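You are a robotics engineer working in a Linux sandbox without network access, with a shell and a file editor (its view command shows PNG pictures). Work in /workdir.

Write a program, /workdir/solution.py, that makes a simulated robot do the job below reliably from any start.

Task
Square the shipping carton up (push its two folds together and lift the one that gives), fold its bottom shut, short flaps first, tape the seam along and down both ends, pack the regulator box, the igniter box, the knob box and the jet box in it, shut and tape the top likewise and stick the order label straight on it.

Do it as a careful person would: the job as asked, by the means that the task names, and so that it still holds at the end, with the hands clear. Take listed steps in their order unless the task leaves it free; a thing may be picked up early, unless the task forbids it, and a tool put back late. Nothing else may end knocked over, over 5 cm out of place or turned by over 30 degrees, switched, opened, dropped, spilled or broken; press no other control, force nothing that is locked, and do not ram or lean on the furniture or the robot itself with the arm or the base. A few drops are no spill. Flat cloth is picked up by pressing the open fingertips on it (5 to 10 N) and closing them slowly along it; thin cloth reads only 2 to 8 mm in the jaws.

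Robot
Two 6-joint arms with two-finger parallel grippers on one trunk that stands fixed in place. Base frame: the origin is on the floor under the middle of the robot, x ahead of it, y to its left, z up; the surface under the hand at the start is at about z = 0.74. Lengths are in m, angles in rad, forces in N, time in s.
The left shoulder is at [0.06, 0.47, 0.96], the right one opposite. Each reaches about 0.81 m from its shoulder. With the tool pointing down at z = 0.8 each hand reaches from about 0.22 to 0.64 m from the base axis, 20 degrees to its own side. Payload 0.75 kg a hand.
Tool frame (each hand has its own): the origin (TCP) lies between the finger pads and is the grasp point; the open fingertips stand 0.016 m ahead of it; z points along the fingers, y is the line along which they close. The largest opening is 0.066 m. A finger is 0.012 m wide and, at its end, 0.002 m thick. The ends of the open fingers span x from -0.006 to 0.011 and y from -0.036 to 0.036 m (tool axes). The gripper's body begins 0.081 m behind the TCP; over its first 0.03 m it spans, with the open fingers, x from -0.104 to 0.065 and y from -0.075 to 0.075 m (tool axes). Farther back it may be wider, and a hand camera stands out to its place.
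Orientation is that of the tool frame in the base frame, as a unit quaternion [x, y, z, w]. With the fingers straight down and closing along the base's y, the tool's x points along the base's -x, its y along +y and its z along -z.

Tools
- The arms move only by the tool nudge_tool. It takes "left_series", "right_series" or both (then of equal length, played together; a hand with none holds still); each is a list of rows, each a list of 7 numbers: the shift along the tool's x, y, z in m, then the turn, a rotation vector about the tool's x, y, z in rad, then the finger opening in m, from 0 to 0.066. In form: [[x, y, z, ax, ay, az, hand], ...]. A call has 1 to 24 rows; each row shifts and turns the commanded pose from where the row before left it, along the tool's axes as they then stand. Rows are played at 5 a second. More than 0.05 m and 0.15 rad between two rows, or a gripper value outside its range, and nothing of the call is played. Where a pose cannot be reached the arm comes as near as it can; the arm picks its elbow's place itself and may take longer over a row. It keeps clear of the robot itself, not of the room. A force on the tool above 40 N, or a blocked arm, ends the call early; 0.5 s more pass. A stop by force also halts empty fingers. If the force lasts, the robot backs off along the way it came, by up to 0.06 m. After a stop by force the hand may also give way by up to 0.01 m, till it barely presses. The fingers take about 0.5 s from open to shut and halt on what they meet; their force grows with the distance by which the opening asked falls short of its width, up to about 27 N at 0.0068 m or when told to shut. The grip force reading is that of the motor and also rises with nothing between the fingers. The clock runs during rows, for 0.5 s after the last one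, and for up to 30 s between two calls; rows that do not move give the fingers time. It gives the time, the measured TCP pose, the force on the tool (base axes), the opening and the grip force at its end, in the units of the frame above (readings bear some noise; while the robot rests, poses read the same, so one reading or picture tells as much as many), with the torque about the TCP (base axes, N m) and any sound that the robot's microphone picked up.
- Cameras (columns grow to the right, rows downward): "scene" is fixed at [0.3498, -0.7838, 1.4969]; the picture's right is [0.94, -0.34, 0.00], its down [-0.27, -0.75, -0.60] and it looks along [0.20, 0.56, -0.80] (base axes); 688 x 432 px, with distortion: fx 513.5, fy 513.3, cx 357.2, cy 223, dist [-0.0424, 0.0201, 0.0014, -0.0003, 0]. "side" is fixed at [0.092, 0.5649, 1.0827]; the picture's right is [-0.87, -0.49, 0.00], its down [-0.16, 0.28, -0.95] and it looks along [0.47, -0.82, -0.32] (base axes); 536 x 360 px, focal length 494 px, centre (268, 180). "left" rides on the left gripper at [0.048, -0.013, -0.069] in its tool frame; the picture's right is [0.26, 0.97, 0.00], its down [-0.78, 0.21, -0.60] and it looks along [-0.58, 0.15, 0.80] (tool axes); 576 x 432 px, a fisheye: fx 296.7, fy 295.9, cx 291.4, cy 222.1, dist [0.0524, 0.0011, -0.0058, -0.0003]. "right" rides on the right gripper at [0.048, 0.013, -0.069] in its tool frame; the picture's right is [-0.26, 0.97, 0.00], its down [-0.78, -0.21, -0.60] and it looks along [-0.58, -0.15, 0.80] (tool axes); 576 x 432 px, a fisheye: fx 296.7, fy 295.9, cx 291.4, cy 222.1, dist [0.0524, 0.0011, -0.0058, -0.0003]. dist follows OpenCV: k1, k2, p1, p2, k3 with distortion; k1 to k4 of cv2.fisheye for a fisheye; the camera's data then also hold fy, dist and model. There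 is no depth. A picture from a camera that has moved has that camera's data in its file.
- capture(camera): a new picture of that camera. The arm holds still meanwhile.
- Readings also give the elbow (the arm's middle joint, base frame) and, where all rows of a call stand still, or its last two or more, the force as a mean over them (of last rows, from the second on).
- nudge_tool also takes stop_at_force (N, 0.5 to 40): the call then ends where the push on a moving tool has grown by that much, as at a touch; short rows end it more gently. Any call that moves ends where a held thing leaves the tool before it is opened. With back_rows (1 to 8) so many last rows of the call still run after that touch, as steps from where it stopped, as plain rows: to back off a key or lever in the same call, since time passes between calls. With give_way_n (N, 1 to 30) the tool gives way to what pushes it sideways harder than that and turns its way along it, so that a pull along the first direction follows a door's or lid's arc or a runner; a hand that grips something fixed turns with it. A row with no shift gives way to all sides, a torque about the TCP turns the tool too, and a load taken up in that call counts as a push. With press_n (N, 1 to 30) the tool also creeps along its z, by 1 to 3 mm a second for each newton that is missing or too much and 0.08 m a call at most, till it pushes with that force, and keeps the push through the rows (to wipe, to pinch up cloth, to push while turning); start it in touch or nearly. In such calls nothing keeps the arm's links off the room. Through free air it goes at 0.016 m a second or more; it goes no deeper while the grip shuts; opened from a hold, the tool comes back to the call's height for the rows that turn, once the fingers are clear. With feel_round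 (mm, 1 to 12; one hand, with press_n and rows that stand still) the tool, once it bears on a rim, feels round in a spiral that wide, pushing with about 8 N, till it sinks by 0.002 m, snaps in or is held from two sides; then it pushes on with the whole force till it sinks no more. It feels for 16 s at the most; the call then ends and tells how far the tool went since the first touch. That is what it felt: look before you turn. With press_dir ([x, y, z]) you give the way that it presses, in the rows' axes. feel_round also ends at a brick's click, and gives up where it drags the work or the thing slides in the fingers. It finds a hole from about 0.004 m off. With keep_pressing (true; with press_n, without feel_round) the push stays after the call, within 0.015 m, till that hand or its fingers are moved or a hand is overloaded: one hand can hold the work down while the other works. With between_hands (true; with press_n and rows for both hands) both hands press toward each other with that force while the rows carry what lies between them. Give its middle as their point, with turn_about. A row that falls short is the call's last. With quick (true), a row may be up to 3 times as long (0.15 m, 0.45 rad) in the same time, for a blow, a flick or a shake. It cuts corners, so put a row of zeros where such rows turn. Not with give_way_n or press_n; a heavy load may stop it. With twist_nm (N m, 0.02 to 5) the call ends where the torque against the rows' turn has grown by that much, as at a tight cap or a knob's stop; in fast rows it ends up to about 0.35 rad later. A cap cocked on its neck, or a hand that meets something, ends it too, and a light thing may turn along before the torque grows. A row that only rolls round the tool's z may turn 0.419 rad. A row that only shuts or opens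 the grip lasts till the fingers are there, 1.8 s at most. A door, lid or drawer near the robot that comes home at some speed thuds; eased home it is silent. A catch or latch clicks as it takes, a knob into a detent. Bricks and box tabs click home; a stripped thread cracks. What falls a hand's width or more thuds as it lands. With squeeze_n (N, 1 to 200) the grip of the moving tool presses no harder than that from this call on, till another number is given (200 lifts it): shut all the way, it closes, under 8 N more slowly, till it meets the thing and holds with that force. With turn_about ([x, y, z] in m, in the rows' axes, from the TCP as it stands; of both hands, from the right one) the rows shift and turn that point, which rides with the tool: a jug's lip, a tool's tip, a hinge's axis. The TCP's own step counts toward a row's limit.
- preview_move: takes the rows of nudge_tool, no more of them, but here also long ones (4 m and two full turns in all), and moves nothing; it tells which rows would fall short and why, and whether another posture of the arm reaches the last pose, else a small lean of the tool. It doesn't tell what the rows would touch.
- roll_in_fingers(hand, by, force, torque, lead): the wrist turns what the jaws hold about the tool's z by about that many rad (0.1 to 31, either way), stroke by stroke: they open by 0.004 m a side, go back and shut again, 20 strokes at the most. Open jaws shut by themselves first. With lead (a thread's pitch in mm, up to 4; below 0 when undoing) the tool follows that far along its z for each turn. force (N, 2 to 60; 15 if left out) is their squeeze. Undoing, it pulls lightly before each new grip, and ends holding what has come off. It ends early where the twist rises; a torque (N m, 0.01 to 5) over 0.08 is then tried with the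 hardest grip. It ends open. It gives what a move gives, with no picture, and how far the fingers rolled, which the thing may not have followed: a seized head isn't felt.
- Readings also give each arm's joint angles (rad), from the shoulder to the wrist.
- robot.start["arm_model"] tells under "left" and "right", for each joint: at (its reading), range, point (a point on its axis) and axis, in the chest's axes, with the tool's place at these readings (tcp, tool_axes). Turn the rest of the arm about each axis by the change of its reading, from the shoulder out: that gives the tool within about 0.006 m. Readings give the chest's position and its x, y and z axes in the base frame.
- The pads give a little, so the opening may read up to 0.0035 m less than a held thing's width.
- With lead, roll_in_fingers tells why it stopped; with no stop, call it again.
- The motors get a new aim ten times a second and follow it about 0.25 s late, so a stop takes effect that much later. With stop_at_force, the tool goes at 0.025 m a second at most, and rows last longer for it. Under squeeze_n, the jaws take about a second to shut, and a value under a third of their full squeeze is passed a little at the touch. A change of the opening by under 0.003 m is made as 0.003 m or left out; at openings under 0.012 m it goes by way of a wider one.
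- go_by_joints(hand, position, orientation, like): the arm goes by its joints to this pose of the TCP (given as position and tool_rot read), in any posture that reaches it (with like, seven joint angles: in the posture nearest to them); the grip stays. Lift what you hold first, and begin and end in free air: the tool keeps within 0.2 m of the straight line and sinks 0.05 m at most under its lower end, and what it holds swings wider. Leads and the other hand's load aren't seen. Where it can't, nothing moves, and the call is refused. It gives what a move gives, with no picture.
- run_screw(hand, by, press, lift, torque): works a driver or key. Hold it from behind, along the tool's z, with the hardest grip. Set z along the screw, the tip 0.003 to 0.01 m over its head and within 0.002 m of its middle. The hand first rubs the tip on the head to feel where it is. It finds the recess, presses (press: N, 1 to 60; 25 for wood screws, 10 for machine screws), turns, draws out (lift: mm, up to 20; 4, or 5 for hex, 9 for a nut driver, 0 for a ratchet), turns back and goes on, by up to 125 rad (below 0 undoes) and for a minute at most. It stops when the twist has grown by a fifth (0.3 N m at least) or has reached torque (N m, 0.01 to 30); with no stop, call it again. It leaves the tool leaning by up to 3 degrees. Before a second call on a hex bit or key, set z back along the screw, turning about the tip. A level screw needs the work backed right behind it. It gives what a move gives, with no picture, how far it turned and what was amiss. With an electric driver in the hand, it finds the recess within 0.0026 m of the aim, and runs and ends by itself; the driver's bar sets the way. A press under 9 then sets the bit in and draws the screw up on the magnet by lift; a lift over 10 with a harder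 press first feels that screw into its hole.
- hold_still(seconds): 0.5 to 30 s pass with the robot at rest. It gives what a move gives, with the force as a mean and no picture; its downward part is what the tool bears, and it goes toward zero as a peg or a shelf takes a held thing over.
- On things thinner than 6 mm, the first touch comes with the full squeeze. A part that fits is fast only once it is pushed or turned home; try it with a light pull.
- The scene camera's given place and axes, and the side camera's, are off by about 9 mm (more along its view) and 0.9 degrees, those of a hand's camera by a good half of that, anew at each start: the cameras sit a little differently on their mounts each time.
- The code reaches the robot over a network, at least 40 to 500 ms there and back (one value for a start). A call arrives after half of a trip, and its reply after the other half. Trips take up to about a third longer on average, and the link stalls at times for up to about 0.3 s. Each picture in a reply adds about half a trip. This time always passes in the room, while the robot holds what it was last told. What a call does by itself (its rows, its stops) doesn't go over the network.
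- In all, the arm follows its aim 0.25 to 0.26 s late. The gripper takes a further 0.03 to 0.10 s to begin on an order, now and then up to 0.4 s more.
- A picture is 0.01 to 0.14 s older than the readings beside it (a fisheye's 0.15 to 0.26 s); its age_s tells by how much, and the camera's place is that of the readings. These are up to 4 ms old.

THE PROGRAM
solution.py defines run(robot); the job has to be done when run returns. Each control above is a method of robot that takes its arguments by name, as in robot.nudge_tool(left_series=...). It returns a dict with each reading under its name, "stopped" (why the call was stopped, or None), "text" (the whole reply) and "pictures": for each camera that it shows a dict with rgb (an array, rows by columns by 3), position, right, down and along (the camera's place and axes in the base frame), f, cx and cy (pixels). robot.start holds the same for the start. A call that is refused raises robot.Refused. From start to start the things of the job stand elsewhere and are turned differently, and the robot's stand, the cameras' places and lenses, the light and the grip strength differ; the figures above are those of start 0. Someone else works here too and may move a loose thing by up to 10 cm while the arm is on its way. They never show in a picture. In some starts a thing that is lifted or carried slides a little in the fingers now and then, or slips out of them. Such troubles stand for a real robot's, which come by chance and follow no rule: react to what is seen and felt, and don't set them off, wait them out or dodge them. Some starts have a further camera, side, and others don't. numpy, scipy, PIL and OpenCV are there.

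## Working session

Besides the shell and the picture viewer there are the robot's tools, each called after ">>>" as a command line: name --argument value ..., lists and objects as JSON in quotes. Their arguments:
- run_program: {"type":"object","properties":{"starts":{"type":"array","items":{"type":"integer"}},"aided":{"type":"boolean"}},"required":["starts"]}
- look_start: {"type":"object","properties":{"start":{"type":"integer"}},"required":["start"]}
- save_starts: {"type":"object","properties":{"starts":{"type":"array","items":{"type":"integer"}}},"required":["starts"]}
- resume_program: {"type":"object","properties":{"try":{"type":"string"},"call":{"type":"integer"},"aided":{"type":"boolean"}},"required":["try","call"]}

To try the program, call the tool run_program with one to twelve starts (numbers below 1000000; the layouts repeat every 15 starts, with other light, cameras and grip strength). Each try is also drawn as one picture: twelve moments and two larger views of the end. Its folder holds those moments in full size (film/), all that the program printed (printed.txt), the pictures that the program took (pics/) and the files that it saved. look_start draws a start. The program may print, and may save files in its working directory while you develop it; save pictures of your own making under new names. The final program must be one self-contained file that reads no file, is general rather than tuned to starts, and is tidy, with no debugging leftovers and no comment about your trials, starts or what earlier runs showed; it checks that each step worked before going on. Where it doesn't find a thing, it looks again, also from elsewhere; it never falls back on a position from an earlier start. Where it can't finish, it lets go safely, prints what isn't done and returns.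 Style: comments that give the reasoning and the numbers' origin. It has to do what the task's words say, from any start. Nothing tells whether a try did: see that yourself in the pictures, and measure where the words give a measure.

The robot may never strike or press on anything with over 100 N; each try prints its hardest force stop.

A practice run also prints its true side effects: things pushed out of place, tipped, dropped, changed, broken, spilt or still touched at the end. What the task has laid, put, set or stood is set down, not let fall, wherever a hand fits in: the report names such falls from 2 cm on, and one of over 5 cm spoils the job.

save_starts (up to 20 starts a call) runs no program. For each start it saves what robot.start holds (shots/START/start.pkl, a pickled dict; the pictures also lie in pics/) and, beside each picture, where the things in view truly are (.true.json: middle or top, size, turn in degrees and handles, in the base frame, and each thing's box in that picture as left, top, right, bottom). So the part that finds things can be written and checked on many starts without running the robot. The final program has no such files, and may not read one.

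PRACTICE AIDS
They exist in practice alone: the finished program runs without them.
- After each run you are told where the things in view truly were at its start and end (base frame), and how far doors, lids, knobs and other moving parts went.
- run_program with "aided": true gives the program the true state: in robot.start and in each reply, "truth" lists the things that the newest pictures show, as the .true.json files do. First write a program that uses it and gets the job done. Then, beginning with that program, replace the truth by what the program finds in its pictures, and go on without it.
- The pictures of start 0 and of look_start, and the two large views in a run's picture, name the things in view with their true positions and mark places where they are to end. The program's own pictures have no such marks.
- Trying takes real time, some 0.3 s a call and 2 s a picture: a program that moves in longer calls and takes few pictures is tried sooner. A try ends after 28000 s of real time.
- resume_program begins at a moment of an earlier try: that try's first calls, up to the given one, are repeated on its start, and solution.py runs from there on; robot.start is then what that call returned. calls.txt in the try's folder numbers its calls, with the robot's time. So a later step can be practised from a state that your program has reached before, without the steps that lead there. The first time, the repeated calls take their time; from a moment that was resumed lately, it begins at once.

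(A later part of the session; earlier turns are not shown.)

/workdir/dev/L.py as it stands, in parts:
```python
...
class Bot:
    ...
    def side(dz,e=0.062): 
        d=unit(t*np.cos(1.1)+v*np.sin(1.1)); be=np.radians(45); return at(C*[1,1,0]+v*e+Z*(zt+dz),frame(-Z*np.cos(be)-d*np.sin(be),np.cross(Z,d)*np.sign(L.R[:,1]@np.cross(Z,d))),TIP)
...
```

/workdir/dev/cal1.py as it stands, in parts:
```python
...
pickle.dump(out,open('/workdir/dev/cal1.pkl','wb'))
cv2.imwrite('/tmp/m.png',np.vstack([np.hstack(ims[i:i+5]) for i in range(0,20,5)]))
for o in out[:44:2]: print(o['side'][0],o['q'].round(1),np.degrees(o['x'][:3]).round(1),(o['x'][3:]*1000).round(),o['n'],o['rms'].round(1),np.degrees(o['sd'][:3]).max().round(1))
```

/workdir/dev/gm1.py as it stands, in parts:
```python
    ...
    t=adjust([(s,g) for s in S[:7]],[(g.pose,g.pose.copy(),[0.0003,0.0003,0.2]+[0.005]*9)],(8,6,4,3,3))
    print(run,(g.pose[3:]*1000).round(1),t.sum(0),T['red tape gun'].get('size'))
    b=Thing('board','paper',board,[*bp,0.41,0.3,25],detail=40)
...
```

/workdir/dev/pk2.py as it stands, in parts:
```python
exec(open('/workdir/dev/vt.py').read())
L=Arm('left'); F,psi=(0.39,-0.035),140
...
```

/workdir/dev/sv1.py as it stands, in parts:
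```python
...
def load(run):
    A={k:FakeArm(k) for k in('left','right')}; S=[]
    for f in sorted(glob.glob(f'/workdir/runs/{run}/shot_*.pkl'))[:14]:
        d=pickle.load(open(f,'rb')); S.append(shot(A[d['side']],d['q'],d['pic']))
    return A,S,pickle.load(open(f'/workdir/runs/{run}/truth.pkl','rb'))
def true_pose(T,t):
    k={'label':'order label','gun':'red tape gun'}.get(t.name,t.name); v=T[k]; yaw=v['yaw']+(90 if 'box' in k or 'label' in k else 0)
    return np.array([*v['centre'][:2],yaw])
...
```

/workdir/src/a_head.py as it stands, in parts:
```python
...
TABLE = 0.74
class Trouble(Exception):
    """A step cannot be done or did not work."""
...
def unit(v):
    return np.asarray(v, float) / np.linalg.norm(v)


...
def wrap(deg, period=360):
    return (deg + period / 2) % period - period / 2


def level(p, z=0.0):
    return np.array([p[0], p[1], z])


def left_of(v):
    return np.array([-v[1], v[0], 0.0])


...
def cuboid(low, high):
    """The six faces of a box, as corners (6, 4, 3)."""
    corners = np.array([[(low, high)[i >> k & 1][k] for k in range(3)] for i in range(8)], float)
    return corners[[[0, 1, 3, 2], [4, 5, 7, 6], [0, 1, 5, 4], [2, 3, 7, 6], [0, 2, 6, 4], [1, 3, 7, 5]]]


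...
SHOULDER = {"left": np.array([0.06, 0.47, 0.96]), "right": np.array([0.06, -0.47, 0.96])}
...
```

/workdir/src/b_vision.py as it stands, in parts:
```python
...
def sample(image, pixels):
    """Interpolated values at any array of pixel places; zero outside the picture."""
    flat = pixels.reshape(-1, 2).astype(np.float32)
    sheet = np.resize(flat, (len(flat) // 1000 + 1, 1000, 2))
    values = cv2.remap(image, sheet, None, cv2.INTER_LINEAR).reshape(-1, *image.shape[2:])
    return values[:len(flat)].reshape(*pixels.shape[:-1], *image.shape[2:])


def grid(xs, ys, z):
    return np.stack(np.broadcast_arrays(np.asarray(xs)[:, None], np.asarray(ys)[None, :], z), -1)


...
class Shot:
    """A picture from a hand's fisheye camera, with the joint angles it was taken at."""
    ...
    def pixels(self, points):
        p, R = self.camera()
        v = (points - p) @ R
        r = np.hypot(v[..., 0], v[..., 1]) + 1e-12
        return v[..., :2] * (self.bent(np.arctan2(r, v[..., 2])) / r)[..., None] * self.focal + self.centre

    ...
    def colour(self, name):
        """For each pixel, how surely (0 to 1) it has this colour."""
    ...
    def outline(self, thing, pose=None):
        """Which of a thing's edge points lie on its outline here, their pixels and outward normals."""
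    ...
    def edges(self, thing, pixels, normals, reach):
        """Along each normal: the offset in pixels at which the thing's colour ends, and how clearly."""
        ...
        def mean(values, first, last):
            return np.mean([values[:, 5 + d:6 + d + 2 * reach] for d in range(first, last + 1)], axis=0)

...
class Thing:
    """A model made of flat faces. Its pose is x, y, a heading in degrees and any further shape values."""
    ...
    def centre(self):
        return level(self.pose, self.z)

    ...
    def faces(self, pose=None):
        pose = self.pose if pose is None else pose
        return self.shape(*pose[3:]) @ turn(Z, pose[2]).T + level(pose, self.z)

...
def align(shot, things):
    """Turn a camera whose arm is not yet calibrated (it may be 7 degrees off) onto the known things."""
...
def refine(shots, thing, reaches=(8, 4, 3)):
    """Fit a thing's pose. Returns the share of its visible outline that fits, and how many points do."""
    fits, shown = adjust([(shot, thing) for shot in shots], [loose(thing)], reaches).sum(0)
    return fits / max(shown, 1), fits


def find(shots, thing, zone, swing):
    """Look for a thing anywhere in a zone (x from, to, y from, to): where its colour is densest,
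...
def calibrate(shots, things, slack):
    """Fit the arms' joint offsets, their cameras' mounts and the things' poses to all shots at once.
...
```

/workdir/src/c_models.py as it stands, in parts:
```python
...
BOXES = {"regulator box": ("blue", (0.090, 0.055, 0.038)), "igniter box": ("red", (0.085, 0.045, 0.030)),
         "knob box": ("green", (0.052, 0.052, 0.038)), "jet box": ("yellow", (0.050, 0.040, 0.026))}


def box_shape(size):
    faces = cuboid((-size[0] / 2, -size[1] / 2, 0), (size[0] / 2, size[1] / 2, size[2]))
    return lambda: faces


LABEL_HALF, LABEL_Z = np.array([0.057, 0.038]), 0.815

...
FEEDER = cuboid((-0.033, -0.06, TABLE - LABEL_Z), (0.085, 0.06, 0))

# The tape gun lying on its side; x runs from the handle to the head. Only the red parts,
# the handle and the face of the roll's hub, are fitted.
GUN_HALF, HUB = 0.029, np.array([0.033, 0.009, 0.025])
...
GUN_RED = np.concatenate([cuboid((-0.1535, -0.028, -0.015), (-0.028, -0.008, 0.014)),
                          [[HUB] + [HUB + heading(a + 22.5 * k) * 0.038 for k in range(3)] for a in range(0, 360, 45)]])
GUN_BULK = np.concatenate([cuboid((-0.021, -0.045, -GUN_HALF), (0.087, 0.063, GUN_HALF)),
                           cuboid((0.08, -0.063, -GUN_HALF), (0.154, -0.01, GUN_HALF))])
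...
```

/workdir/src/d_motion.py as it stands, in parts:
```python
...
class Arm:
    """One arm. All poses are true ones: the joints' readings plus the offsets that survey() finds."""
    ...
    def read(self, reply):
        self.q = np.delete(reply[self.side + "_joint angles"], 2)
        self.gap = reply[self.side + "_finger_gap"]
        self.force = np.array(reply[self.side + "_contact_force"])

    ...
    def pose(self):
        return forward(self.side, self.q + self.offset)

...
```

```bash
cd /workdir; cat > src/e_survey.py <<'E'
# ------------------------------------------------------- finding the things

# Places of the camera, what it looks at and the hand's roll. They cover the table and
# differ much in the wrist's three angles, whose offsets could not be told apart otherwise.
VIEWS = {"right": [((0.36, -0.30, 1.18), (0.46, -0.24), -70), ((0.44, -0.50, 1.15), (0.53, -0.55), 0),
                   ((0.50, -0.60, 1.06), (0.47, -0.40), -110), ((0.28, -0.55, 1.04), (0.50, -0.42), 40),
                   ((0.48, -0.34, 1.10), (0.45, -0.26), 110), ((0.36, -0.10, 1.08), (0.45, -0.25), 160),
                   ((0.38, -0.12, 1.08), (0.45, 0.04), 0)],
         "left": [((0.36, 0.20, 1.16), (0.47, 0.13), 40), ((0.50, 0.34, 1.06), (0.46, 0.12), 100),
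                  ((0.28, 0.32, 1.04), (0.47, 0.13), -30), ((0.48, 0.20, 1.10), (0.45, 0.10), -110),
                  ((0.34, 0.04, 1.08), (0.45, 0.12), -160), ((0.35, 0.04, 1.10), (0.45, -0.16), 20),
                  ((0.48, 0.12, 1.05), (0.45, -0.10), 70)]}
BOX_ZONE = (0.24, 0.72, -0.2, 0.45)


def wanted():
    """The things of the job, each with the zone to search and how far its heading may differ."""
    return [(Thing("carton", "card", flat, [0, 0, -90], detail=24), (0.25, 0.8, -0.6, 0.1), 40),
            *[(Box(name), BOX_ZONE, 90) for name in BOXES],
            (Thing("label", "paper", label_shape, [0, 0, 0], LABEL_Z, bulk=FEEDER), (0.42, 0.78, -0.08, 0.42), 40),
            (Thing("tape gun", "red", lambda: GUN_RED, [0, 0, 15], TABLE + GUN_HALF, bulk=GUN_BULK), (0.3, 0.8, -0.85, -0.3), 60)]


def convincing(fit):
    """Labels on the boxes and shadows spoil up to a third of a true outline."""
    return fit[0] > 0.6 and fit[1] > 25


def survey(rig):
    """Look over the table with both hands, find the things and calibrate the arms on them.
    Returns the table's front edge (x) and left edge (y)."""
    shots, missing = [], wanted()
    rig.rest(rig.left)
    for shift in (np.zeros(3), np.array([0.04, 0.06, 0.04]), np.array([0, -0.08, 0.04])):
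        for arm in (rig.right, rig.left):
            for eye, target, roll in VIEWS[arm.side]:
                shot, known = rig.view(arm, eye + shift, level(target + shift[:2], TABLE), roll), list(rig.things.values())
                if known and align(shot, known):
                    shots.append(shot)
                    calibrate(shots, known, 0.01)
                for entry in list(missing):
                    if convincing(find([shot], *entry)):
                        rig.things[entry[0].name] = entry[0]
                        missing.remove(entry)
                if rig.things and not known:
                    shots.append(shot)
            rig.rest(arm)
        if not rig.things:
            continue
        for slack in (0.01, 0.003, 0.001):
            calibrate(shots, list(rig.things.values()), slack)
        for shot in shots:
            shot.slack[:] = 0
        tally = calibrate(shots, list(rig.things.values()), 0)
        log("survey", [np.degrees(a.offset).round(1) for a in rig.arms], (tally[..., 0].sum(1) / np.maximum(tally[..., 1].sum(1), 1)).round(1), tally.sum(0).tolist())  #D
        # What fits badly in most shots was mistaken, or has been moved meanwhile.
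        for thing, (fits, shown) in zip(list(rig.things.values()), tally.sum(0)):
            if fits < 0.5 * shown:
                missing += [entry for entry in wanted() if entry[0].name == rig.things.pop(thing.name, thing).name]
        for entry in list(missing):
            if convincing(find(shots[-14:], *entry)):
                rig.things[entry[0].name] = entry[0]
                missing.remove(entry)
        if not missing:
            return table_edges(shots)
    raise Trouble("not found: " + ", ".join(entry[0].name for entry in missing))


def table_edges(shots):
    """Where the table's colour ends toward the robot and toward the neighbouring bench."""
    def end(points):
        seen = sum(sample(shot.lit, shot.pixels(points)) for shot in shots).sum(0)
        table = sum(sample(shot.colour("table"), shot.pixels(points)) for shot in shots).sum(0)
        return points[0, np.cumsum(table / (seen + 1) - 0.3).argmax()]
    return (end(grid(np.arange(0.34, 0.18, -0.004), np.arange(-0.1, 0.22, 0.01), TABLE).swapaxes(0, 1))[0],
            end(grid(np.arange(0.32, 0.8, 0.01), np.arange(0.2, 0.55, 0.004), TABLE))[1])


def locate(shots, thing):
    """Bring a thing's pose up to date. It may have been moved by 10 cm. False if it is not seen."""
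    start = thing.pose.copy()
    best = refine(shots, thing, (12, 8, 4, 3)), thing.pose.copy()
    if best[0][0] < 0.8:
        thing.pose = start.copy()
        x, y = start[:2] + thing.faces().mean((0, 1))[:2] - thing.centre[:2]
        fit = find(shots, thing, (x - 0.14, x + 0.14, y - 0.14, y + 0.14), 90 if isinstance(thing, Box) else 40)
        best = max(best, (fit, thing.pose), key=lambda b: b[0][0] * b[0][1])
    thing.pose = best[1] if convincing(best[0]) else start
    log("   locate", thing.name, np.round(best[0], 2), thing.pose, "moved", (thing.pose - start)[:3] * [1000, 1000, 1])  #D
    return convincing(best[0])


def sight(rig, arm, thing):
    """Look at a thing from above, and from other sides if it is not seen from there."""
    middle, shots = thing.faces().mean((0, 1)), []
    for back, aside, height, roll in ((0.07, 0, 0.3, 0), (0.05, 0.1, 0.36, 90), (0.1, -0.12, 0.34, -90), (0, 0, 0.4, 170)):
        toward = unit(level(SHOULDER[arm.side] - middle))
        shots.append(rig.view(arm, middle + toward * back + left_of(toward) * aside + Z * height, middle, roll))
        if locate(shots[-1:], thing) or len(shots) > 1 and locate(shots, thing):
            return shots[-1]
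    raise Trouble(f"the {thing.name} is not to be seen")


E
python3 - <<'E'
s=open('/workdir/src/c_models.py').read()
a=s.index("def box_shape("); b=s.index("LABEL_HALF, LABEL_Z")
s=s[:a]+'''class Box(Thing):
    """One of the boxes to pack. Its heading is that of its longer side."""

    def __init__(self, name):
        colour, self.size = BOXES[name]
        super().__init__(name, colour, self.sides, [0, 0, 0])

    def sides(self):
        return cuboid(np.multiply(self.size, (-0.5, -0.5, 0)), np.multiply(self.size, (0.5, 0.5, 1)))


'''+s[b:]
open('/workdir/src/c_models.py','w').write(s)
E
cat > dev/vt.py <<'E'
"""offline helpers"""
import sys,json,os,glob
for f in sorted(glob.glob('/workdir/src/[a-y]_*.py')): exec(compile(open(f).read(),f,'exec'))
def log(*a):
    if VERB: print(*a)
VERB=False
def shot(arm,q,pic): arm.q=np.array(q); return Shot(arm,pic)
def draw(s,things,sc=0.48):
    im=np.clip(s.rgb[...,::-1],0,255).astype(np.uint8).copy()
    for t in things:
        i,px,nr=s.outline(t)
        if len(i)<8: continue
        off,cl=s.edges(t,px,nr,3)
        for a,g in zip(px,(cl>0.2)&(np.abs(off)<2)): cv2.circle(im,tuple(a.round().astype(int)),1,(0,255,0) if g else (255,0,255),-1)
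    return cv2.resize(im,None,fx=sc,fy=sc,interpolation=cv2.INTER_AREA)
def sheet(ims,cols):
    ims=list(ims)
    while len(ims)%cols: ims.append(ims[0]*0)
    cv2.imwrite('/tmp/m.png',np.vstack([np.hstack(ims[i:i+cols]) for i in range(0,len(ims),cols)]))
def true_pose(T,t):
    k={'label':'order label','tape gun':'red tape gun'}.get(t.name,t.name); v=T[k]; yaw=v['yaw']+(90 if 'box' in k or 'label' in k else 0)
    return np.array([*v['centre'][:2],yaw])
def err(T,t):
    e=t.pose[:3]-true_pose(T,t); e[2]=wrap(e[2],90 if t.name=='knob box' else 180); return (e*[1000,1000,1]).round(1)
class Replay:
    """gives a run's stored shots in turn"""
    def __init__(s,run):
        s.files=sorted(glob.glob(f'/workdir/runs/{run}/shot_*.pkl')); s.things={}; s.left,s.right=s.arms=Arm('left'),Arm('right'); s.T={}; s.shots=[]
    def rest(s,*a): pass
    def view(s,arm,*a):
        d=pickle.load(open(s.files.pop(0),'rb')); s.T.update(d['truth']); s.shots.append(shot(arm,d['q'],d['pic'])); return s.shots[-1]
E
cat > dev/sv2.py <<'E'
exec(open('/workdir/dev/vt.py').read())
for run in sys.argv[1:]:
    r=Replay(run); t0=time.time()
    try: e=survey(r)
    except IndexError: print('MORE VIEWS',list(r.things)); e=(0,0)
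    print(run,round(time.time()-t0),'edges',np.round(e,3),*[f'{k[:3]}{err(r.T,t)}'.replace('  ',' ') for k,t in r.things.items() if k in('carton','tape gun','label','jet box')])
E
python3 dev/sv2.py 061_start{0,1,2,3,4,5,6,7}
```

```text
061_start0 9 edges [0.308 0.264] lab[-5. -4.1 -0.5] car[-8.2 -1.8 -0.5] tap[-7.9 2.1 -0.1] jet[-3.1 -4.4 -0.1]
061_start1 9 edges [0.34  0.468] car[-0.  2.5 -0. ] lab[-2.4 -0.7 0.7] tap[ 1.8 5.7 -0.5] jet[-1.2 0.3 -0.4]
061_start2 11 edges [0.26  0.316] car[-5.5 0.2 -0.3] lab[-4.7 -2.9 -0.3] tap[-4.1 3. -0.1] jet[-3.2 -2.6 -0.4]
061_start3 11 edges [0.26  0.368] car[-8.4 1.6 0.1] tap[-3.4 4.9 0.2] lab[-9. -0.8 -0.1] jet[-8.4 -1.2 0.4]
061_start4 10 edges [0.316 0.364] car[ 1.1 -0.9 0.1] lab[ 0.4 -3.6 0.1] tap[4.9 5. 0.3] jet[ 1. -3.3 0.1]
061_start5 9 edges [0.248 0.316] car[-11.4 -2.7 -0.5] tap[-12.9  0.1 -0.6] lab[-8.8 -5.9 -0.6] jet[-8. -4.6 -1. ]
061_start6 10 edges [0.264 0.364] car[-3.5 -2.3 0.3] lab[-4.6 -3.2 -0.5] tap[-1.9 3.5 -0.8] jet[-3.2 -4. -0.2]
061_start7 11 edges [0.264 0.412] car[-3.3 4.3 0.2] tap[2.1 9.4 0.5] lab[-5.  1.2 -0.1] jet[-3.9 1.5 -0. ]
```

```bash
cd /workdir; for r in $(grep -l ">> free" runs/*/log.txt); do echo $r; grep -E ">> (bent|free)" $r | cut -c1-110; done; for r in 011 012; do echo $r; RUN=$r dev/lg "." 110 | tail -32 | grep -v SAVED | tail -26; done
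```

```text
runs/014_start8/log.txt
   >> bent ([0.435, -0.08, 0.742], -86.0, 0) lw=30 rw=30
   >> free ([0.435, -0.08, 0.742], -86.0, 0) lw=30 rw=30
runs/015_start8/log.txt
   >> bent ([0.443, -0.157, 0.742], -85.0, 0) lw=14 rw=14
   >> free ([0.443, -0.157, 0.742], -85.0, 0) lw=14 rw=14
   >> bent ([0.444, -0.151, 0.742], -86.0, 0) lw=2 rw=2
   >> free ([0.444, -0.151, 0.742], -86.0, 0) lw=2 rw=2
   >> bent ([0.456, -0.132, 0.742], -89.0, 0) lw=2 rw=2
   >> free ([0.456, -0.132, 0.742], -89.0, 0) lw=2 rw=2
011
5 r [0.47 -0.465 0.757] miss [-1 1 -1] [0 0 0] F [1 1 -4] g 0.0
 >> ([0.439, -0.166, 0.742], -84.0, 0) lw=2 rw=2
6 l [0.429 -0.056 0.771] miss [1 0 3] [0 0 0] F [-7 9 3] g 66.1
6 r [0.47 -0.461 0.757] miss [0 0 -1] [0 0 0] F [5 -1 -4] g 0.0
 >> ([0.439, -0.166, 0.742], -84.0, 0) lw=2 rw=2
7 l [0.429 -0.06 0.771] miss [1 0 3] [0 0 0] F [-6 8 2] g 66.1
7 r [0.47 -0.456 0.758] miss [0 0 0] [0 0 0] F [4 -1 -4] g 0.0
 >> ([0.439, -0.161, 0.742], -84.0, 0) lw=2 rw=2
8 l [0.431 -0.062 0.771] miss [2 2 3] [0 0 0] F [-10 14 6] g 66.1
8 r [0.47 -0.456 0.758] miss [1 -5 0] [0 0 0] F [7 -5 -4] g 0.0
 >> ([0.44, -0.161, 0.742], -85.0, 0) lw=2 rw=2
9 l [0.432 -0.063 0.771] miss [4 5 3] [0 0 0] F [-11 19 7] g 66.1
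9 r [0.469 -0.458 0.758] miss [1 -12 0] [-1 0 0] F [5 -10 -3] g 0.0
 >> ([0.441, -0.162, 0.742], -85.0, 0) lw=2 rw=2
12 l [0.436 -0.064 0.771] miss [7 8 3] [1 0 1] F [-13 24 10] g 66.1
12 r [0.47 -0.459 0.758] miss [2 -18 0] [-1 0 0] F [7 -15 -3] g 0.0
 >> ([0.443, -0.163, 0.742], -85.0, 0) lw=2 rw=2
13 l [0.439 -0.065 0.771] miss [9 11 3] [1 0 1] F [-12 27 11] g 66.1
13 r [0.47 -0.46 0.758] miss [2 -24 0] [-1 0 -1] F [6 -19 -4] g 0.0
 >> ([0.445, -0.164, 0.742], -85.0, 0) lw=2 rw=2
14 l [0.442 -0.066 0.77] miss [12 14 3] [1 0 1] F [-15 34 13] g 66.1
14 r [0.47 -0.46 0.758] miss [3 -29 0] [-2 -1 -1] F [6 -23 -3] g 0.0
 >> ([0.447, -0.164, 0.742], -86.0, 0) lw=2 rw=2
15 l [0.443 -0.066 0.77] miss [13 18 2] [2 0 1] F [6 -6 4] g 65.7 stopped in row 2 (left hand): the force on t
15 r [0.47 -0.461 0.758] miss [3 -35 0] [-2 -1 -1] F [0 0 0] g 0.0
 >> ([0.448, -0.165, 0.742], -86.0, 0) lw=2 rw=2
012
 >> ([0.441, -0.158, 0.742], -85.0, 0) lw=2 rw=2
[0.4332 -0.0593 0.771] [-9.1 17 13.3]
7 r [0.467 -0.453 0.763] miss [1 -28 -1] [-2 0 0] F [5 -22 -3] g 0.0
 >> ([0.441, -0.157, 0.742], -85.0, 0) lw=4 rw=4
[0.4345 -0.0582 0.7707] [-7.3 17.4 10.9]
8 r [0.467 -0.452 0.77] miss [1 -28 0] [-2 0 -1] F [3 -21 -3] g 0.0
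 >> ([0.442, -0.157, 0.742], -85.0, 0) lw=6 rw=6
[0.435 -0.0578 0.7707] [-6.9 17.5 11.4]
9 r [0.467 -0.451 0.776] miss [1 -28 0] [-2 0 -1] F [3 -21 -3] g 0.0
 >> ([0.442, -0.157, 0.742], -85.0, 0) lw=8 rw=8
[0.4354 -0.0577 0.7706] [-7.7 16.7 10.5]
10 r [0.467 -0.45 0.783] miss [1 -28 1] [-2 0 0] F [3 -21 -1] g 0.0
 >> ([0.442, -0.157, 0.742], -85.0, 0) lw=11 rw=11
[0.4355 -0.0576 0.7706] [-6.4 17.2 11.2]
11 r [0.471 -0.447 0.792] miss [5 -26 4] [-2 -1 0] F [0 -20 -1] g 0.0
 >> ([0.443, -0.156, 0.742], -85.0, 0) lw=14 rw=14
[0.4357 -0.0574 0.7706] [-5.9 16.5 11.8]
12 r [0.472 -0.446 0.798] miss [6 -26 4] [-2 -1 -1] F [1 -19 -1] g 0.0
 >> ([0.444, -0.156, 0.742], -85.0, 0) lw=16 rw=16
[0.4358 -0.0574 0.7706] [-5.9 16.5 10.9]
13 r [0.471 -0.443 0.805] miss [6 -24 5] [-2 -1 0] F [2 -18 0] g 0.0
 >> ([0.444, -0.156, 0.742], -85.0, 0) lw=18 rw=18
[0.4359 -0.0574 0.7706] [-5.7 15.5 10.9]
14 r [0.471 -0.441 0.812] miss [6 -23 6] [-2 -1 0] F [0 -16 0] g 0.0
 >> ([0.444, -0.156, 0.742], -85.0, 0) lw=21 rw=21
[0.4359 -0.0574 0.7706] [-4.8 16 10.1]
```

```bash
cd /workdir; for r in 013 016 017 018 019 020; do echo "$r: $(RUN=$r dev/lg '>>|SAVED' | sed -E 's/.*>> ?([a-z0-9]*).*(lw|rw|bw)=([0-9]+).*/\1:\3/; s/SAVED (\S+).*/[\1]/' | tr '\n' ' ' | cut -c1-330)"; done; for f in e4 e5 e6 e7 e8; do echo "## $f"; cat dev/$f.py; done; grep -l "state_\|load(" runs/02[0-2]*/solution.py | head -0; grep -h "b.load(" runs/01[3-9]*/solution.py runs/02[0-4]*/solution.py | cut -c1-70
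```

```text
013: :23 :26 [b] :47 :68 :83 :98 [c] :54 :32 :32 
016: :115 :135 :135 :98 :78 :53 :50 :50 :50 
017: [a] [b] 
018: [c] :2 :2 :2 [d] :2 :2 
019: :2 :2 :2 :2 :2 :2 
020: :2 :2 :2 :2 
## e4
def run(robot):
    b=Bot(robot); L,R=b.L,b.R
    P=np.array([0.38,-0.08,0.93])
    p,Q=aim('left',np.array([0.38,0.14,1.0]),P+Z*0.07,(0,0,-1)); log(p,Q,ik('left',p,Q))
    servo(b,{R:(P,DOWN,0.066)},2)
    b.joints(L,p+Y*0.03,Q); servo(b,{L:(p,Q,0.066)},2)
    for a,g in((0,0.066),(np.pi/2,0.066),(np.pi/2,0.0),(-np.pi/2,0.066)):
        servo(b,{R:(P,rz(a/2)@DOWN,g)},0) if a<0 else 0
        servo(b,{R:(P,rz(a)@DOWN,g)},3); b.snap('left'); log('POSE',R.p,R.R.tolist(),L.p)
## e5
def run(robot):
    b=Bot(robot); rng=np.random.default_rng(0); h=b.R
    for i in range(10):
        go(b,{h:(np.array([0.45,-0.3,0.9])+rng.uniform(-1,1,3)*[0.08,0.15,0.05],DOWN,None)})
    P=np.array([0.58,-0.42,0.78]); t=0.4; Q=frame(-Z*np.cos(t)+X*np.sin(t),Y); P=np.array([0.62,-0.33,0.78])
    go(b,{h:(P+Z*0.05,Q,0.0)}); go(b,{h:(P,Q,0.0)})
    b.move(h,h.cp-Z*0.04,step=0.003,stop_at_force=4)
    b.move(h,h.cp-Z*0.008)
    for i in range(3): b.move(h,h.cp+X*0.005)
    b.move(h,h.cp-Z*0.005); b.move(h,h.cp-Z*0.005)
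    for i in range(2): b.move(h,h.cp+X*0.005)
    b.move(h,h.cp+Z*0.04); go(b,{h:(P,Q,0.0)})
    b.play({h:b.line(h,n=10)},press_n=4,press_dir=list(h.cR.T@-Z)); log(b.last['text'][-300:])
    b.move(h,h.cp+X*0.02,step=0.004,press_n=4,press_dir=list(h.cR.T@-Z))
    b.move(h,h.cp-X*0.02,step=0.004,press_n=4,press_dir=list(h.cR.T@-Z))
    b.move(h); b.move(h,h.cp+Z*0.04); b.move(h,h.cp-Z*0.02)
## e6
def run(robot):
    b=Bot(robot); b.load('013','c'); L,R=b.L,b.R; u=b.mem['u']
    def arcp(t): t=np.radians(t); return 0.17*(u*np.cos(t)+Z*np.sin(t))
    P=R.dp-arcp(95); cur=[95]
    def to(t1,off=0.0,st=1.0):
        b.follow({R:[(P+u*off+arcp(t),R.dR) for t in np.linspace(cur[0],t1,int(abs(t1-cur[0])/st)+2)]}); cur[0]=t1
    for n in (0,0,0,0,1,4,10,20):
        to(28,0.008,2); log('>> rest',wall(b)); 
        to(95,0.002,3); log('>> held',wall(b),n*30)
        for i in range(n): b.call('hold_still',seconds=30)
    to(28,0.008,2); log('>> rest',wall(b)); 
## e7
def run(robot):
    b=Bot(robot); L,R=b.L,b.R
    C=np.array([0.61,-0.595,0.769]); RG=rz(np.radians(18)); G=gun_grip(); b.mem['G']=G
    p,Rt=C+RG@G[0],RG@G[1]; log(ik('right',p,Rt))
    b.go({R:(np.array([0.42,-0.5,1.0]),DOWN)})
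    b.joints(R,p+Z*0.12,Rt); R.grip=0.05
    b.go({R:(p+Z*0.05,Rt)},fix=1); b.snap('right'); log(b.truth.get('red tape gun'))
    b.go({R:(p,Rt)},step=0.01,fix=1); b.jaws({R:0}); b.snap('right'); log(b.truth.get('red tape gun'))
    b.shift(R,Z*0.12,step=0.01); b.snap('right'); log(b.truth.get('red tape gun')); b.save('a')
    t=Y; P=np.array([0.46,-0.42,0.90]); RG1=gun_axes(t,20)
    p1,R1=gun_tool(G,P,RG1); log(ik('right',p1,R1))
    b.shift(R,Z*0.15)
    for f in np.linspace(0,1,6): log(between((R.dp,R.dR),(p1,R1),n=5)[int(f*4.9)][0],[q.round(1) for q in ik('right',*between((R.dp,R.dR),(p1,R1),n=5)[int(f*4.9)])])
    b.joints(R,p1,R1); b.go({R:(p1,R1)},fix=1); b.snap('scene'); b.snap('right'); log(b.truth.get('red tape gun'),P-RG1@ROLLER); b.save('b')
## e8
def run(robot):
    b=Bot(robot); b.load('017','b'); L,R=b.L,b.R; G=b.mem['G']; b.snap('scene')
    O,u,v=cframe(b); W=O-u*0.035
    b.shift(L,Y*0.2)
    for P,t,lean,d in ((W+v*0.02,-v,10,0.1),(W+v*0.08,-v,-15,0.09),(O+u*0.27+v*0.115,-u,10,0.15),(O+u*0.2+v*0.115,-u,10,0.15)):
        RG=gun_axes(t,lean); P=P+RG[:,2]*0.013; P[2]=0.79
        b.go({R:gun_tool(G,P,RG)},fix=1)
        P[2]=0.748; b.go({R:gun_tool(G,P,RG)},touch=[R],step=0.004); gstate(b,P,RG)
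        P=P+t*d; b.go({R:gun_tool(G,P,RG)},touch=[R],step=0.005); gstate(b,P,RG)
        P[2]=0.79; b.go({R:gun_tool(G,P,RG)},touch=[R],step=0.005); b.snap('scene'); cstate(b)
    b=Bot(robot); b.load('011','a'); L,R=b.L,b.R; u=b.mem['u']
    b=Bot(robot); b.load('013','c'); L,R=b.L,b.R; u=b.mem['u']
    b=Bot(robot); b.load('013','c'); L,R=b.L,b.R; u=b.mem['u']
    b=Bot(robot); b.load('017','b'); L,R=b.L,b.R; G=b.mem['G']
    b=Bot(robot); b.load('017','b'); L,R=b.L,b.R; G=b.mem['G']; t=Y
    b=Bot(robot); b.load('017','b'); L,R=b.L,b.R; G=b.mem['G']; b.snap
    b=Bot(robot); b.load('013','c'); L,R=b.L,b.R; u=b.mem['u']
    b=Bot(robot); b.load('013','c'); L,R=b.L,b.R; u=b.mem['u']
```

```bash
cd /workdir; ls; ls src dev; wc -l src/*.py; ls runs | tail -80 | tr '\n' ' '
```

```text
__pycache__
dev
pics
runs
shots
solution.py
src
start0
dev:
L.py
build
cal1.pkl
cal1.py
cal2.py
cal3.py
cal4.py
cal5.py
cam0.py
crop
e1.py
e10.py
e11.py
e12.py
e13.py
e14.py
e15.py
e16.py
e17.py
e18.py
e19.py
e2.py
e20.py
e21.py
e22.py
e23.py
e24.py
e25.py
e26.py
e27.py
e28.py
e29.py
e3.py
e30.py
e31.py
e32.py
e33.py
e34.py
e3b.py
e3c.py
e4.py
e5.py
e6.py
e7.py
e8.py
e9.py
gm1.py
gun0.py
lg
lib0.py
lib1.py
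map1.py
mk
mock.py
mont.py
pk1.py
pk2.py
pm
s1.py
steps0.py
stow0.py
sv1.py
sv2.py
vis0.py
vt.py

src:
a_head.py
b_vision.py
c_models.py
d_motion.py
e_survey.py
  148 src/a_head.py
  299 src/b_vision.py
   93 src/c_models.py
  282 src/d_motion.py
  103 src/e_survey.py
  925 total
002_start4 003_start4 004_start4 005_start8 006_start8 007_start8 008_start8 009_start8 010_start8 011_start8 012_start8 013_start8 014_start8 015_start8 016_start8 017_start8 018_start8 019_start8 020_start8 021_start8 022_start8 023_start8 024_start8 025_start8 026_start8 027_start8 028_start8 029_start8 030_start8 031_start8 032_start8 033_start8 034_start8 035_start8 036_start8 037_start8 038_start8 039_start8 040_start8 041_start8 042_start8 043_start8 044_start8 045_start8 046_start8 047_start8 048_start8 049_start8 050_start8 051_start8 052_start8 053_start8 054_start8 055_start8 056_start8 057_start8 058_start8 059_start8 060_start20 060_start3 060_start8 061_start0 061_start1 061_start2 061_start3 061_start4 061_start5 061_start6 061_start7 
```

```bash
cd /workdir; cat src/a_head.py src/c_models.py
```

```text
"""Erect a shipping carton, tape its bottom, pack four boxes, tape its top and label it.

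Lengths are in m. Angles are in degrees wherever a helper such as heading() or
turn() takes them; joint angles and rotation vectors are in rad.
"""
from itertools import product

import cv2
import numpy as np
from scipy.spatial.transform import Rotation
import pickle, glob, time, os, sys  #D
np.set_printoptions(precision=3, suppress=True, linewidth=200)  #D
LOG = []  #D
def log(*a):  #D
    if not LOG: LOG.append(open('log.txt', 'w'))  #D
    print(*a, file=LOG[0], flush=True)  #D

X, Y, Z = np.eye(3)
TABLE = 0.74


class Trouble(Exception):
    """A step cannot be done or did not work."""


# ---------------------------------------------------------------- geometry

def unit(v):
    return np.asarray(v, float) / np.linalg.norm(v)


def cos(deg):
    return np.cos(np.radians(deg))


def sin(deg):
    return np.sin(np.radians(deg))


def heading(deg):
    return np.array([cos(deg), sin(deg), 0.0])


def bearing(v):
    return np.degrees(np.arctan2(v[1], v[0]))


def wrap(deg, period=360):
    return (deg + period / 2) % period - period / 2


def level(p, z=0.0):
    return np.array([p[0], p[1], z])


def left_of(v):
    return np.array([-v[1], v[0], 0.0])


def rot(w):
    return cv2.Rodrigues(np.asarray(w, float))[0]


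def turn(axis, deg):
    return rot(axis * np.radians(deg))


def rotvec(R):
    return Rotation.from_matrix(R).as_rotvec()


def frame(along, closing):
    """Tool axes with the fingers pointing 'along' and shutting along 'closing'."""
    z = unit(along)
    y = unit(closing - z * (closing @ z))
    return np.column_stack([np.cross(y, z), y, z])


def tipped(point, R, across=0.0):
    """Tool pose that puts the fingertips' line (16 mm ahead of the TCP) at a point.

    'across' picks the spot on that line, measured along the tool's y."""
    return point - R @ [0, across, 0.016], R


def between(a, b, step=0.02, twist=0.09, count=None):
    """Evenly spaced poses after pose a, up to pose b."""
    w = rotvec(a[1].T @ b[1])
    count = count or int(max(1, np.ceil(np.linalg.norm(b[0] - a[0]) / step), np.ceil(np.linalg.norm(w) / twist)))
    return [(a[0] + (b[0] - a[0]) * s, a[1] @ rot(w * s)) for s in np.arange(1, count + 1) / count]


def through(poses, step=0.02, twist=0.09):
    return [poses[0]] + [p for a, b in zip(poses, poses[1:]) for p in between(a, b, step, twist)]


def cuboid(low, high):
    """The six faces of a box, as corners (6, 4, 3)."""
    corners = np.array([[(low, high)[i >> k & 1][k] for k in range(3)] for i in range(8)], float)
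    return corners[[[0, 1, 3, 2], [4, 5, 7, 6], [0, 1, 5, 4], [2, 3, 7, 6], [0, 2, 6, 4], [1, 3, 7, 5]]]


# -------------------------------------------------------------- kinematics
# Link lengths, the upper arm's bend and the joint ranges are those of
# robot.start["arm_model"]. The third of the seven joint readings never moves
# and is left out; the left arm mirrors the right one.

UPPER, FORE, HAND, BEND = 0.3058, 0.3000, 0.1997, 0.196
SHOULDER = {"left": np.array([0.06, 0.47, 0.96]), "right": np.array([0.06, -0.47, 0.96])}
MIRROR = {"left": np.array([-1, 1, 1, -1, 1, -1.0]), "right": np.ones(6)}
RANGE = np.array([[-3.054, 3.054], [-1.815, 1.222], [0.035, 3.106], [-3.054, 3.054], [-1.833, 2.199], [-3.054, 3.054]])
FLANGE = np.column_stack([-Z, Y, X])


def links(side, q):
    """Elbow, wrist, TCP and tool axes at joint angles q."""
    q = q * MIRROR[side]
    R = rot(Z * q[0])
    elbow = SHOULDER[side] + R @ rot(Y * (q[1] + BEND))[:, 2] * UPPER
    R = R @ rot(Y * (q[1] + q[2] - np.pi / 2))
    wrist = elbow + R[:, 0] * FORE
    R = R @ rot(X * q[3]) @ rot(Y * q[4]) @ rot(X * q[5])
    return elbow, wrist, wrist + R[:, 0] * HAND, R @ FLANGE


def forward(side, q):
    return links(side, q)[2:]


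def inverse(side, pose):
    """The elbow-up postures that reach a pose: none, or one for each way the wrist can bend."""
    w = pose[0] - pose[1][:, 2] * HAND - SHOULDER[side]
    d = np.linalg.norm(w)
    if not 0.1 < d < UPPER + FORE - 0.001:
        return []
    q1 = np.arctan2(w[1], w[0])
    q2 = np.arccos(w[2] / d) - np.arccos((UPPER**2 + d * d - FORE**2) / (2 * UPPER * d)) - BEND
    q3 = np.pi + BEND - np.arccos((UPPER**2 + FORE**2 - d * d) / (2 * UPPER * FORE))
    M = (rot(Z * q1) @ rot(Y * (q2 + q3 - np.pi / 2))).T @ pose[1] @ FLANGE.T
    found = [np.array([q1, q2, q3, np.arctan2(s * M[1, 0], -s * M[2, 0]), s * np.arccos(np.clip(M[0, 0], -1, 1)),
                       np.arctan2(s * M[0, 1], s * M[0, 2])]) * MIRROR[side] for s in (1, -1)]
    return [q for q in found if np.all((q > RANGE[:, 0]) & (q < RANGE[:, 1]))]


def nearest(side, pose, q):
    return min(inverse(side, pose), key=lambda k: np.abs(k - q).sum(), default=None)


# ------------------------------------------------------- the things' shapes
# Half sizes of the carton: 0.24 x 0.17 inside, of 3.5 mm card. The long flaps hinge
# one thickness further out than the short ones, so that they close over them.

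HALF_LONG, HALF_SHORT, CARD, FLAP = 0.12, 0.085, 0.0035, 0.085
HINGE_LONG, HINGE_SHORT = 0.0505, 0.047   # from the middle of the walls


def sleeve(angle, lower, upper):
    """Faces of the carton's tube, whose short walls stand at 'angle' to the long ones.

    x runs along the long walls and z along the tube; the origin is its middle. 'lower' and 'upper'
    give how far the flaps at each end are folded inward, for the walls at -y, +x, +y and -x."""
    w = heading(angle) * HALF_SHORT
    corners = [X * HALF_LONG * i + w * j for i, j in ((-1, -1), (1, -1), (1, 1), (-1, 1))]
    faces = []
    for k in range(4):
        a, b = corners[k], corners[(k + 1) % 4]
        along, hinge = unit(b - a), (HINGE_LONG, HINGE_SHORT)[k % 2]
        out = -left_of(along)
        for skin in (0, CARD):
            faces.append([p + out * skin + Z * hinge * s for p, s in ((a, -1), (b, -1), (b, 1), (a, 1))])
            for s, fold in ((-1, lower[k]), (1, upper[k])):
                root = out * skin * cos(fold) + Z * s * (hinge + skin * sin(fold))
                tip = root + (Z * s * cos(fold) - out * sin(fold)) * FLAP
                c, d = a + along * 0.002, b - along * 0.002
                faces.append([c + root, d + root, d + tip, c + tip])
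    return np.array(faces)


def lying(angle):
    """The tube on a long wall; the origin lies under the middle of that wall."""
    faces = sleeve(angle, [0] * 4, [0] * 4) + heading(angle) * HALF_SHORT + Y * CARD
    return faces[..., [0, 2, 1]]


def standing(upright, centre, course, flaps=(0, 0, 0, 0)):
    """The squared carton: upright on its shut bottom, or bottom up on the edges of its top flaps.
    After place and heading, its pose holds the walls' angle and the folds of the upper flaps."""
    lower = [90 if upright else 0] * 4
    return Thing("carton", "card", lambda angle, *upper: sleeve(angle, lower, upper), [*centre[:2], course, 90, *flaps],
                 TABLE + HINGE_LONG + (0.002 if upright else FLAP), detail=20)


def flat():
    """The flat carton: the folded tube gapes by 2 degrees."""
    return FLAT


FLAT = lying(2)
BOXES = {"regulator box": ("blue", (0.090, 0.055, 0.038)), "igniter box": ("red", (0.085, 0.045, 0.030)),
         "knob box": ("green", (0.052, 0.052, 0.038)), "jet box": ("yellow", (0.050, 0.040, 0.026))}


class Box(Thing):
    """One of the boxes to pack. Its heading is that of its longer side."""

    def __init__(self, name):
        colour, self.size = BOXES[name]
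        super().__init__(name, colour, self.sides, [0, 0, 0])

    def sides(self):
        return cuboid(np.multiply(self.size, (-0.5, -0.5, 0)), np.multiply(self.size, (0.5, 0.5, 1)))


LABEL_HALF, LABEL_Z = np.array([0.057, 0.038]), 0.815


def label_shape():
    return np.array([[[i * LABEL_HALF[0], j * LABEL_HALF[1], 0] for i, j in ((-1, -1), (1, -1), (1, 1), (-1, 1))]])




# The label lies on a black feeder and sticks out of its front by 24 mm.
FEEDER = cuboid((-0.033, -0.06, TABLE - LABEL_Z), (0.085, 0.06, 0))

# The tape gun lying on its side; x runs from the handle to the head. Only the red parts,
# the handle and the face of the roll's hub, are fitted.
GUN_HALF, HUB = 0.029, np.array([0.033, 0.009, 0.025])
ROLLER = np.array([0.1415, -0.0505, 0])   # the pressing roller, 12 mm in radius
GUN_RED = np.concatenate([cuboid((-0.1535, -0.028, -0.015), (-0.028, -0.008, 0.014)),
                          [[HUB] + [HUB + heading(a + 22.5 * k) * 0.038 for k in range(3)] for a in range(0, 360, 45)]])
GUN_BULK = np.concatenate([cuboid((-0.021, -0.045, -GUN_HALF), (0.087, 0.063, GUN_HALF)),
                           cuboid((0.08, -0.063, -GUN_HALF), (0.154, -0.01, GUN_HALF))])

# What is always there: the table, the robot's base plate, and the instruction board
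# (an A3 sheet that leans back by 30 degrees), taken as near as the carton leaves room for.
ROOM = np.array([[[0.2, -1, TABLE], [1, -1, TABLE], [1, 1, TABLE], [0.2, 1, TABLE]],
                 [[-0.3, -0.7, 0.83], [0.15, -0.7, 0.83], [0.15, 0.7, 0.83], [-0.3, 0.7, 0.83]],
                 [[0.64, -0.5, TABLE], [0.64, 0.0, TABLE], [0.79, 0.0, 1.0], [0.79, -0.5, 1.0]]])
```

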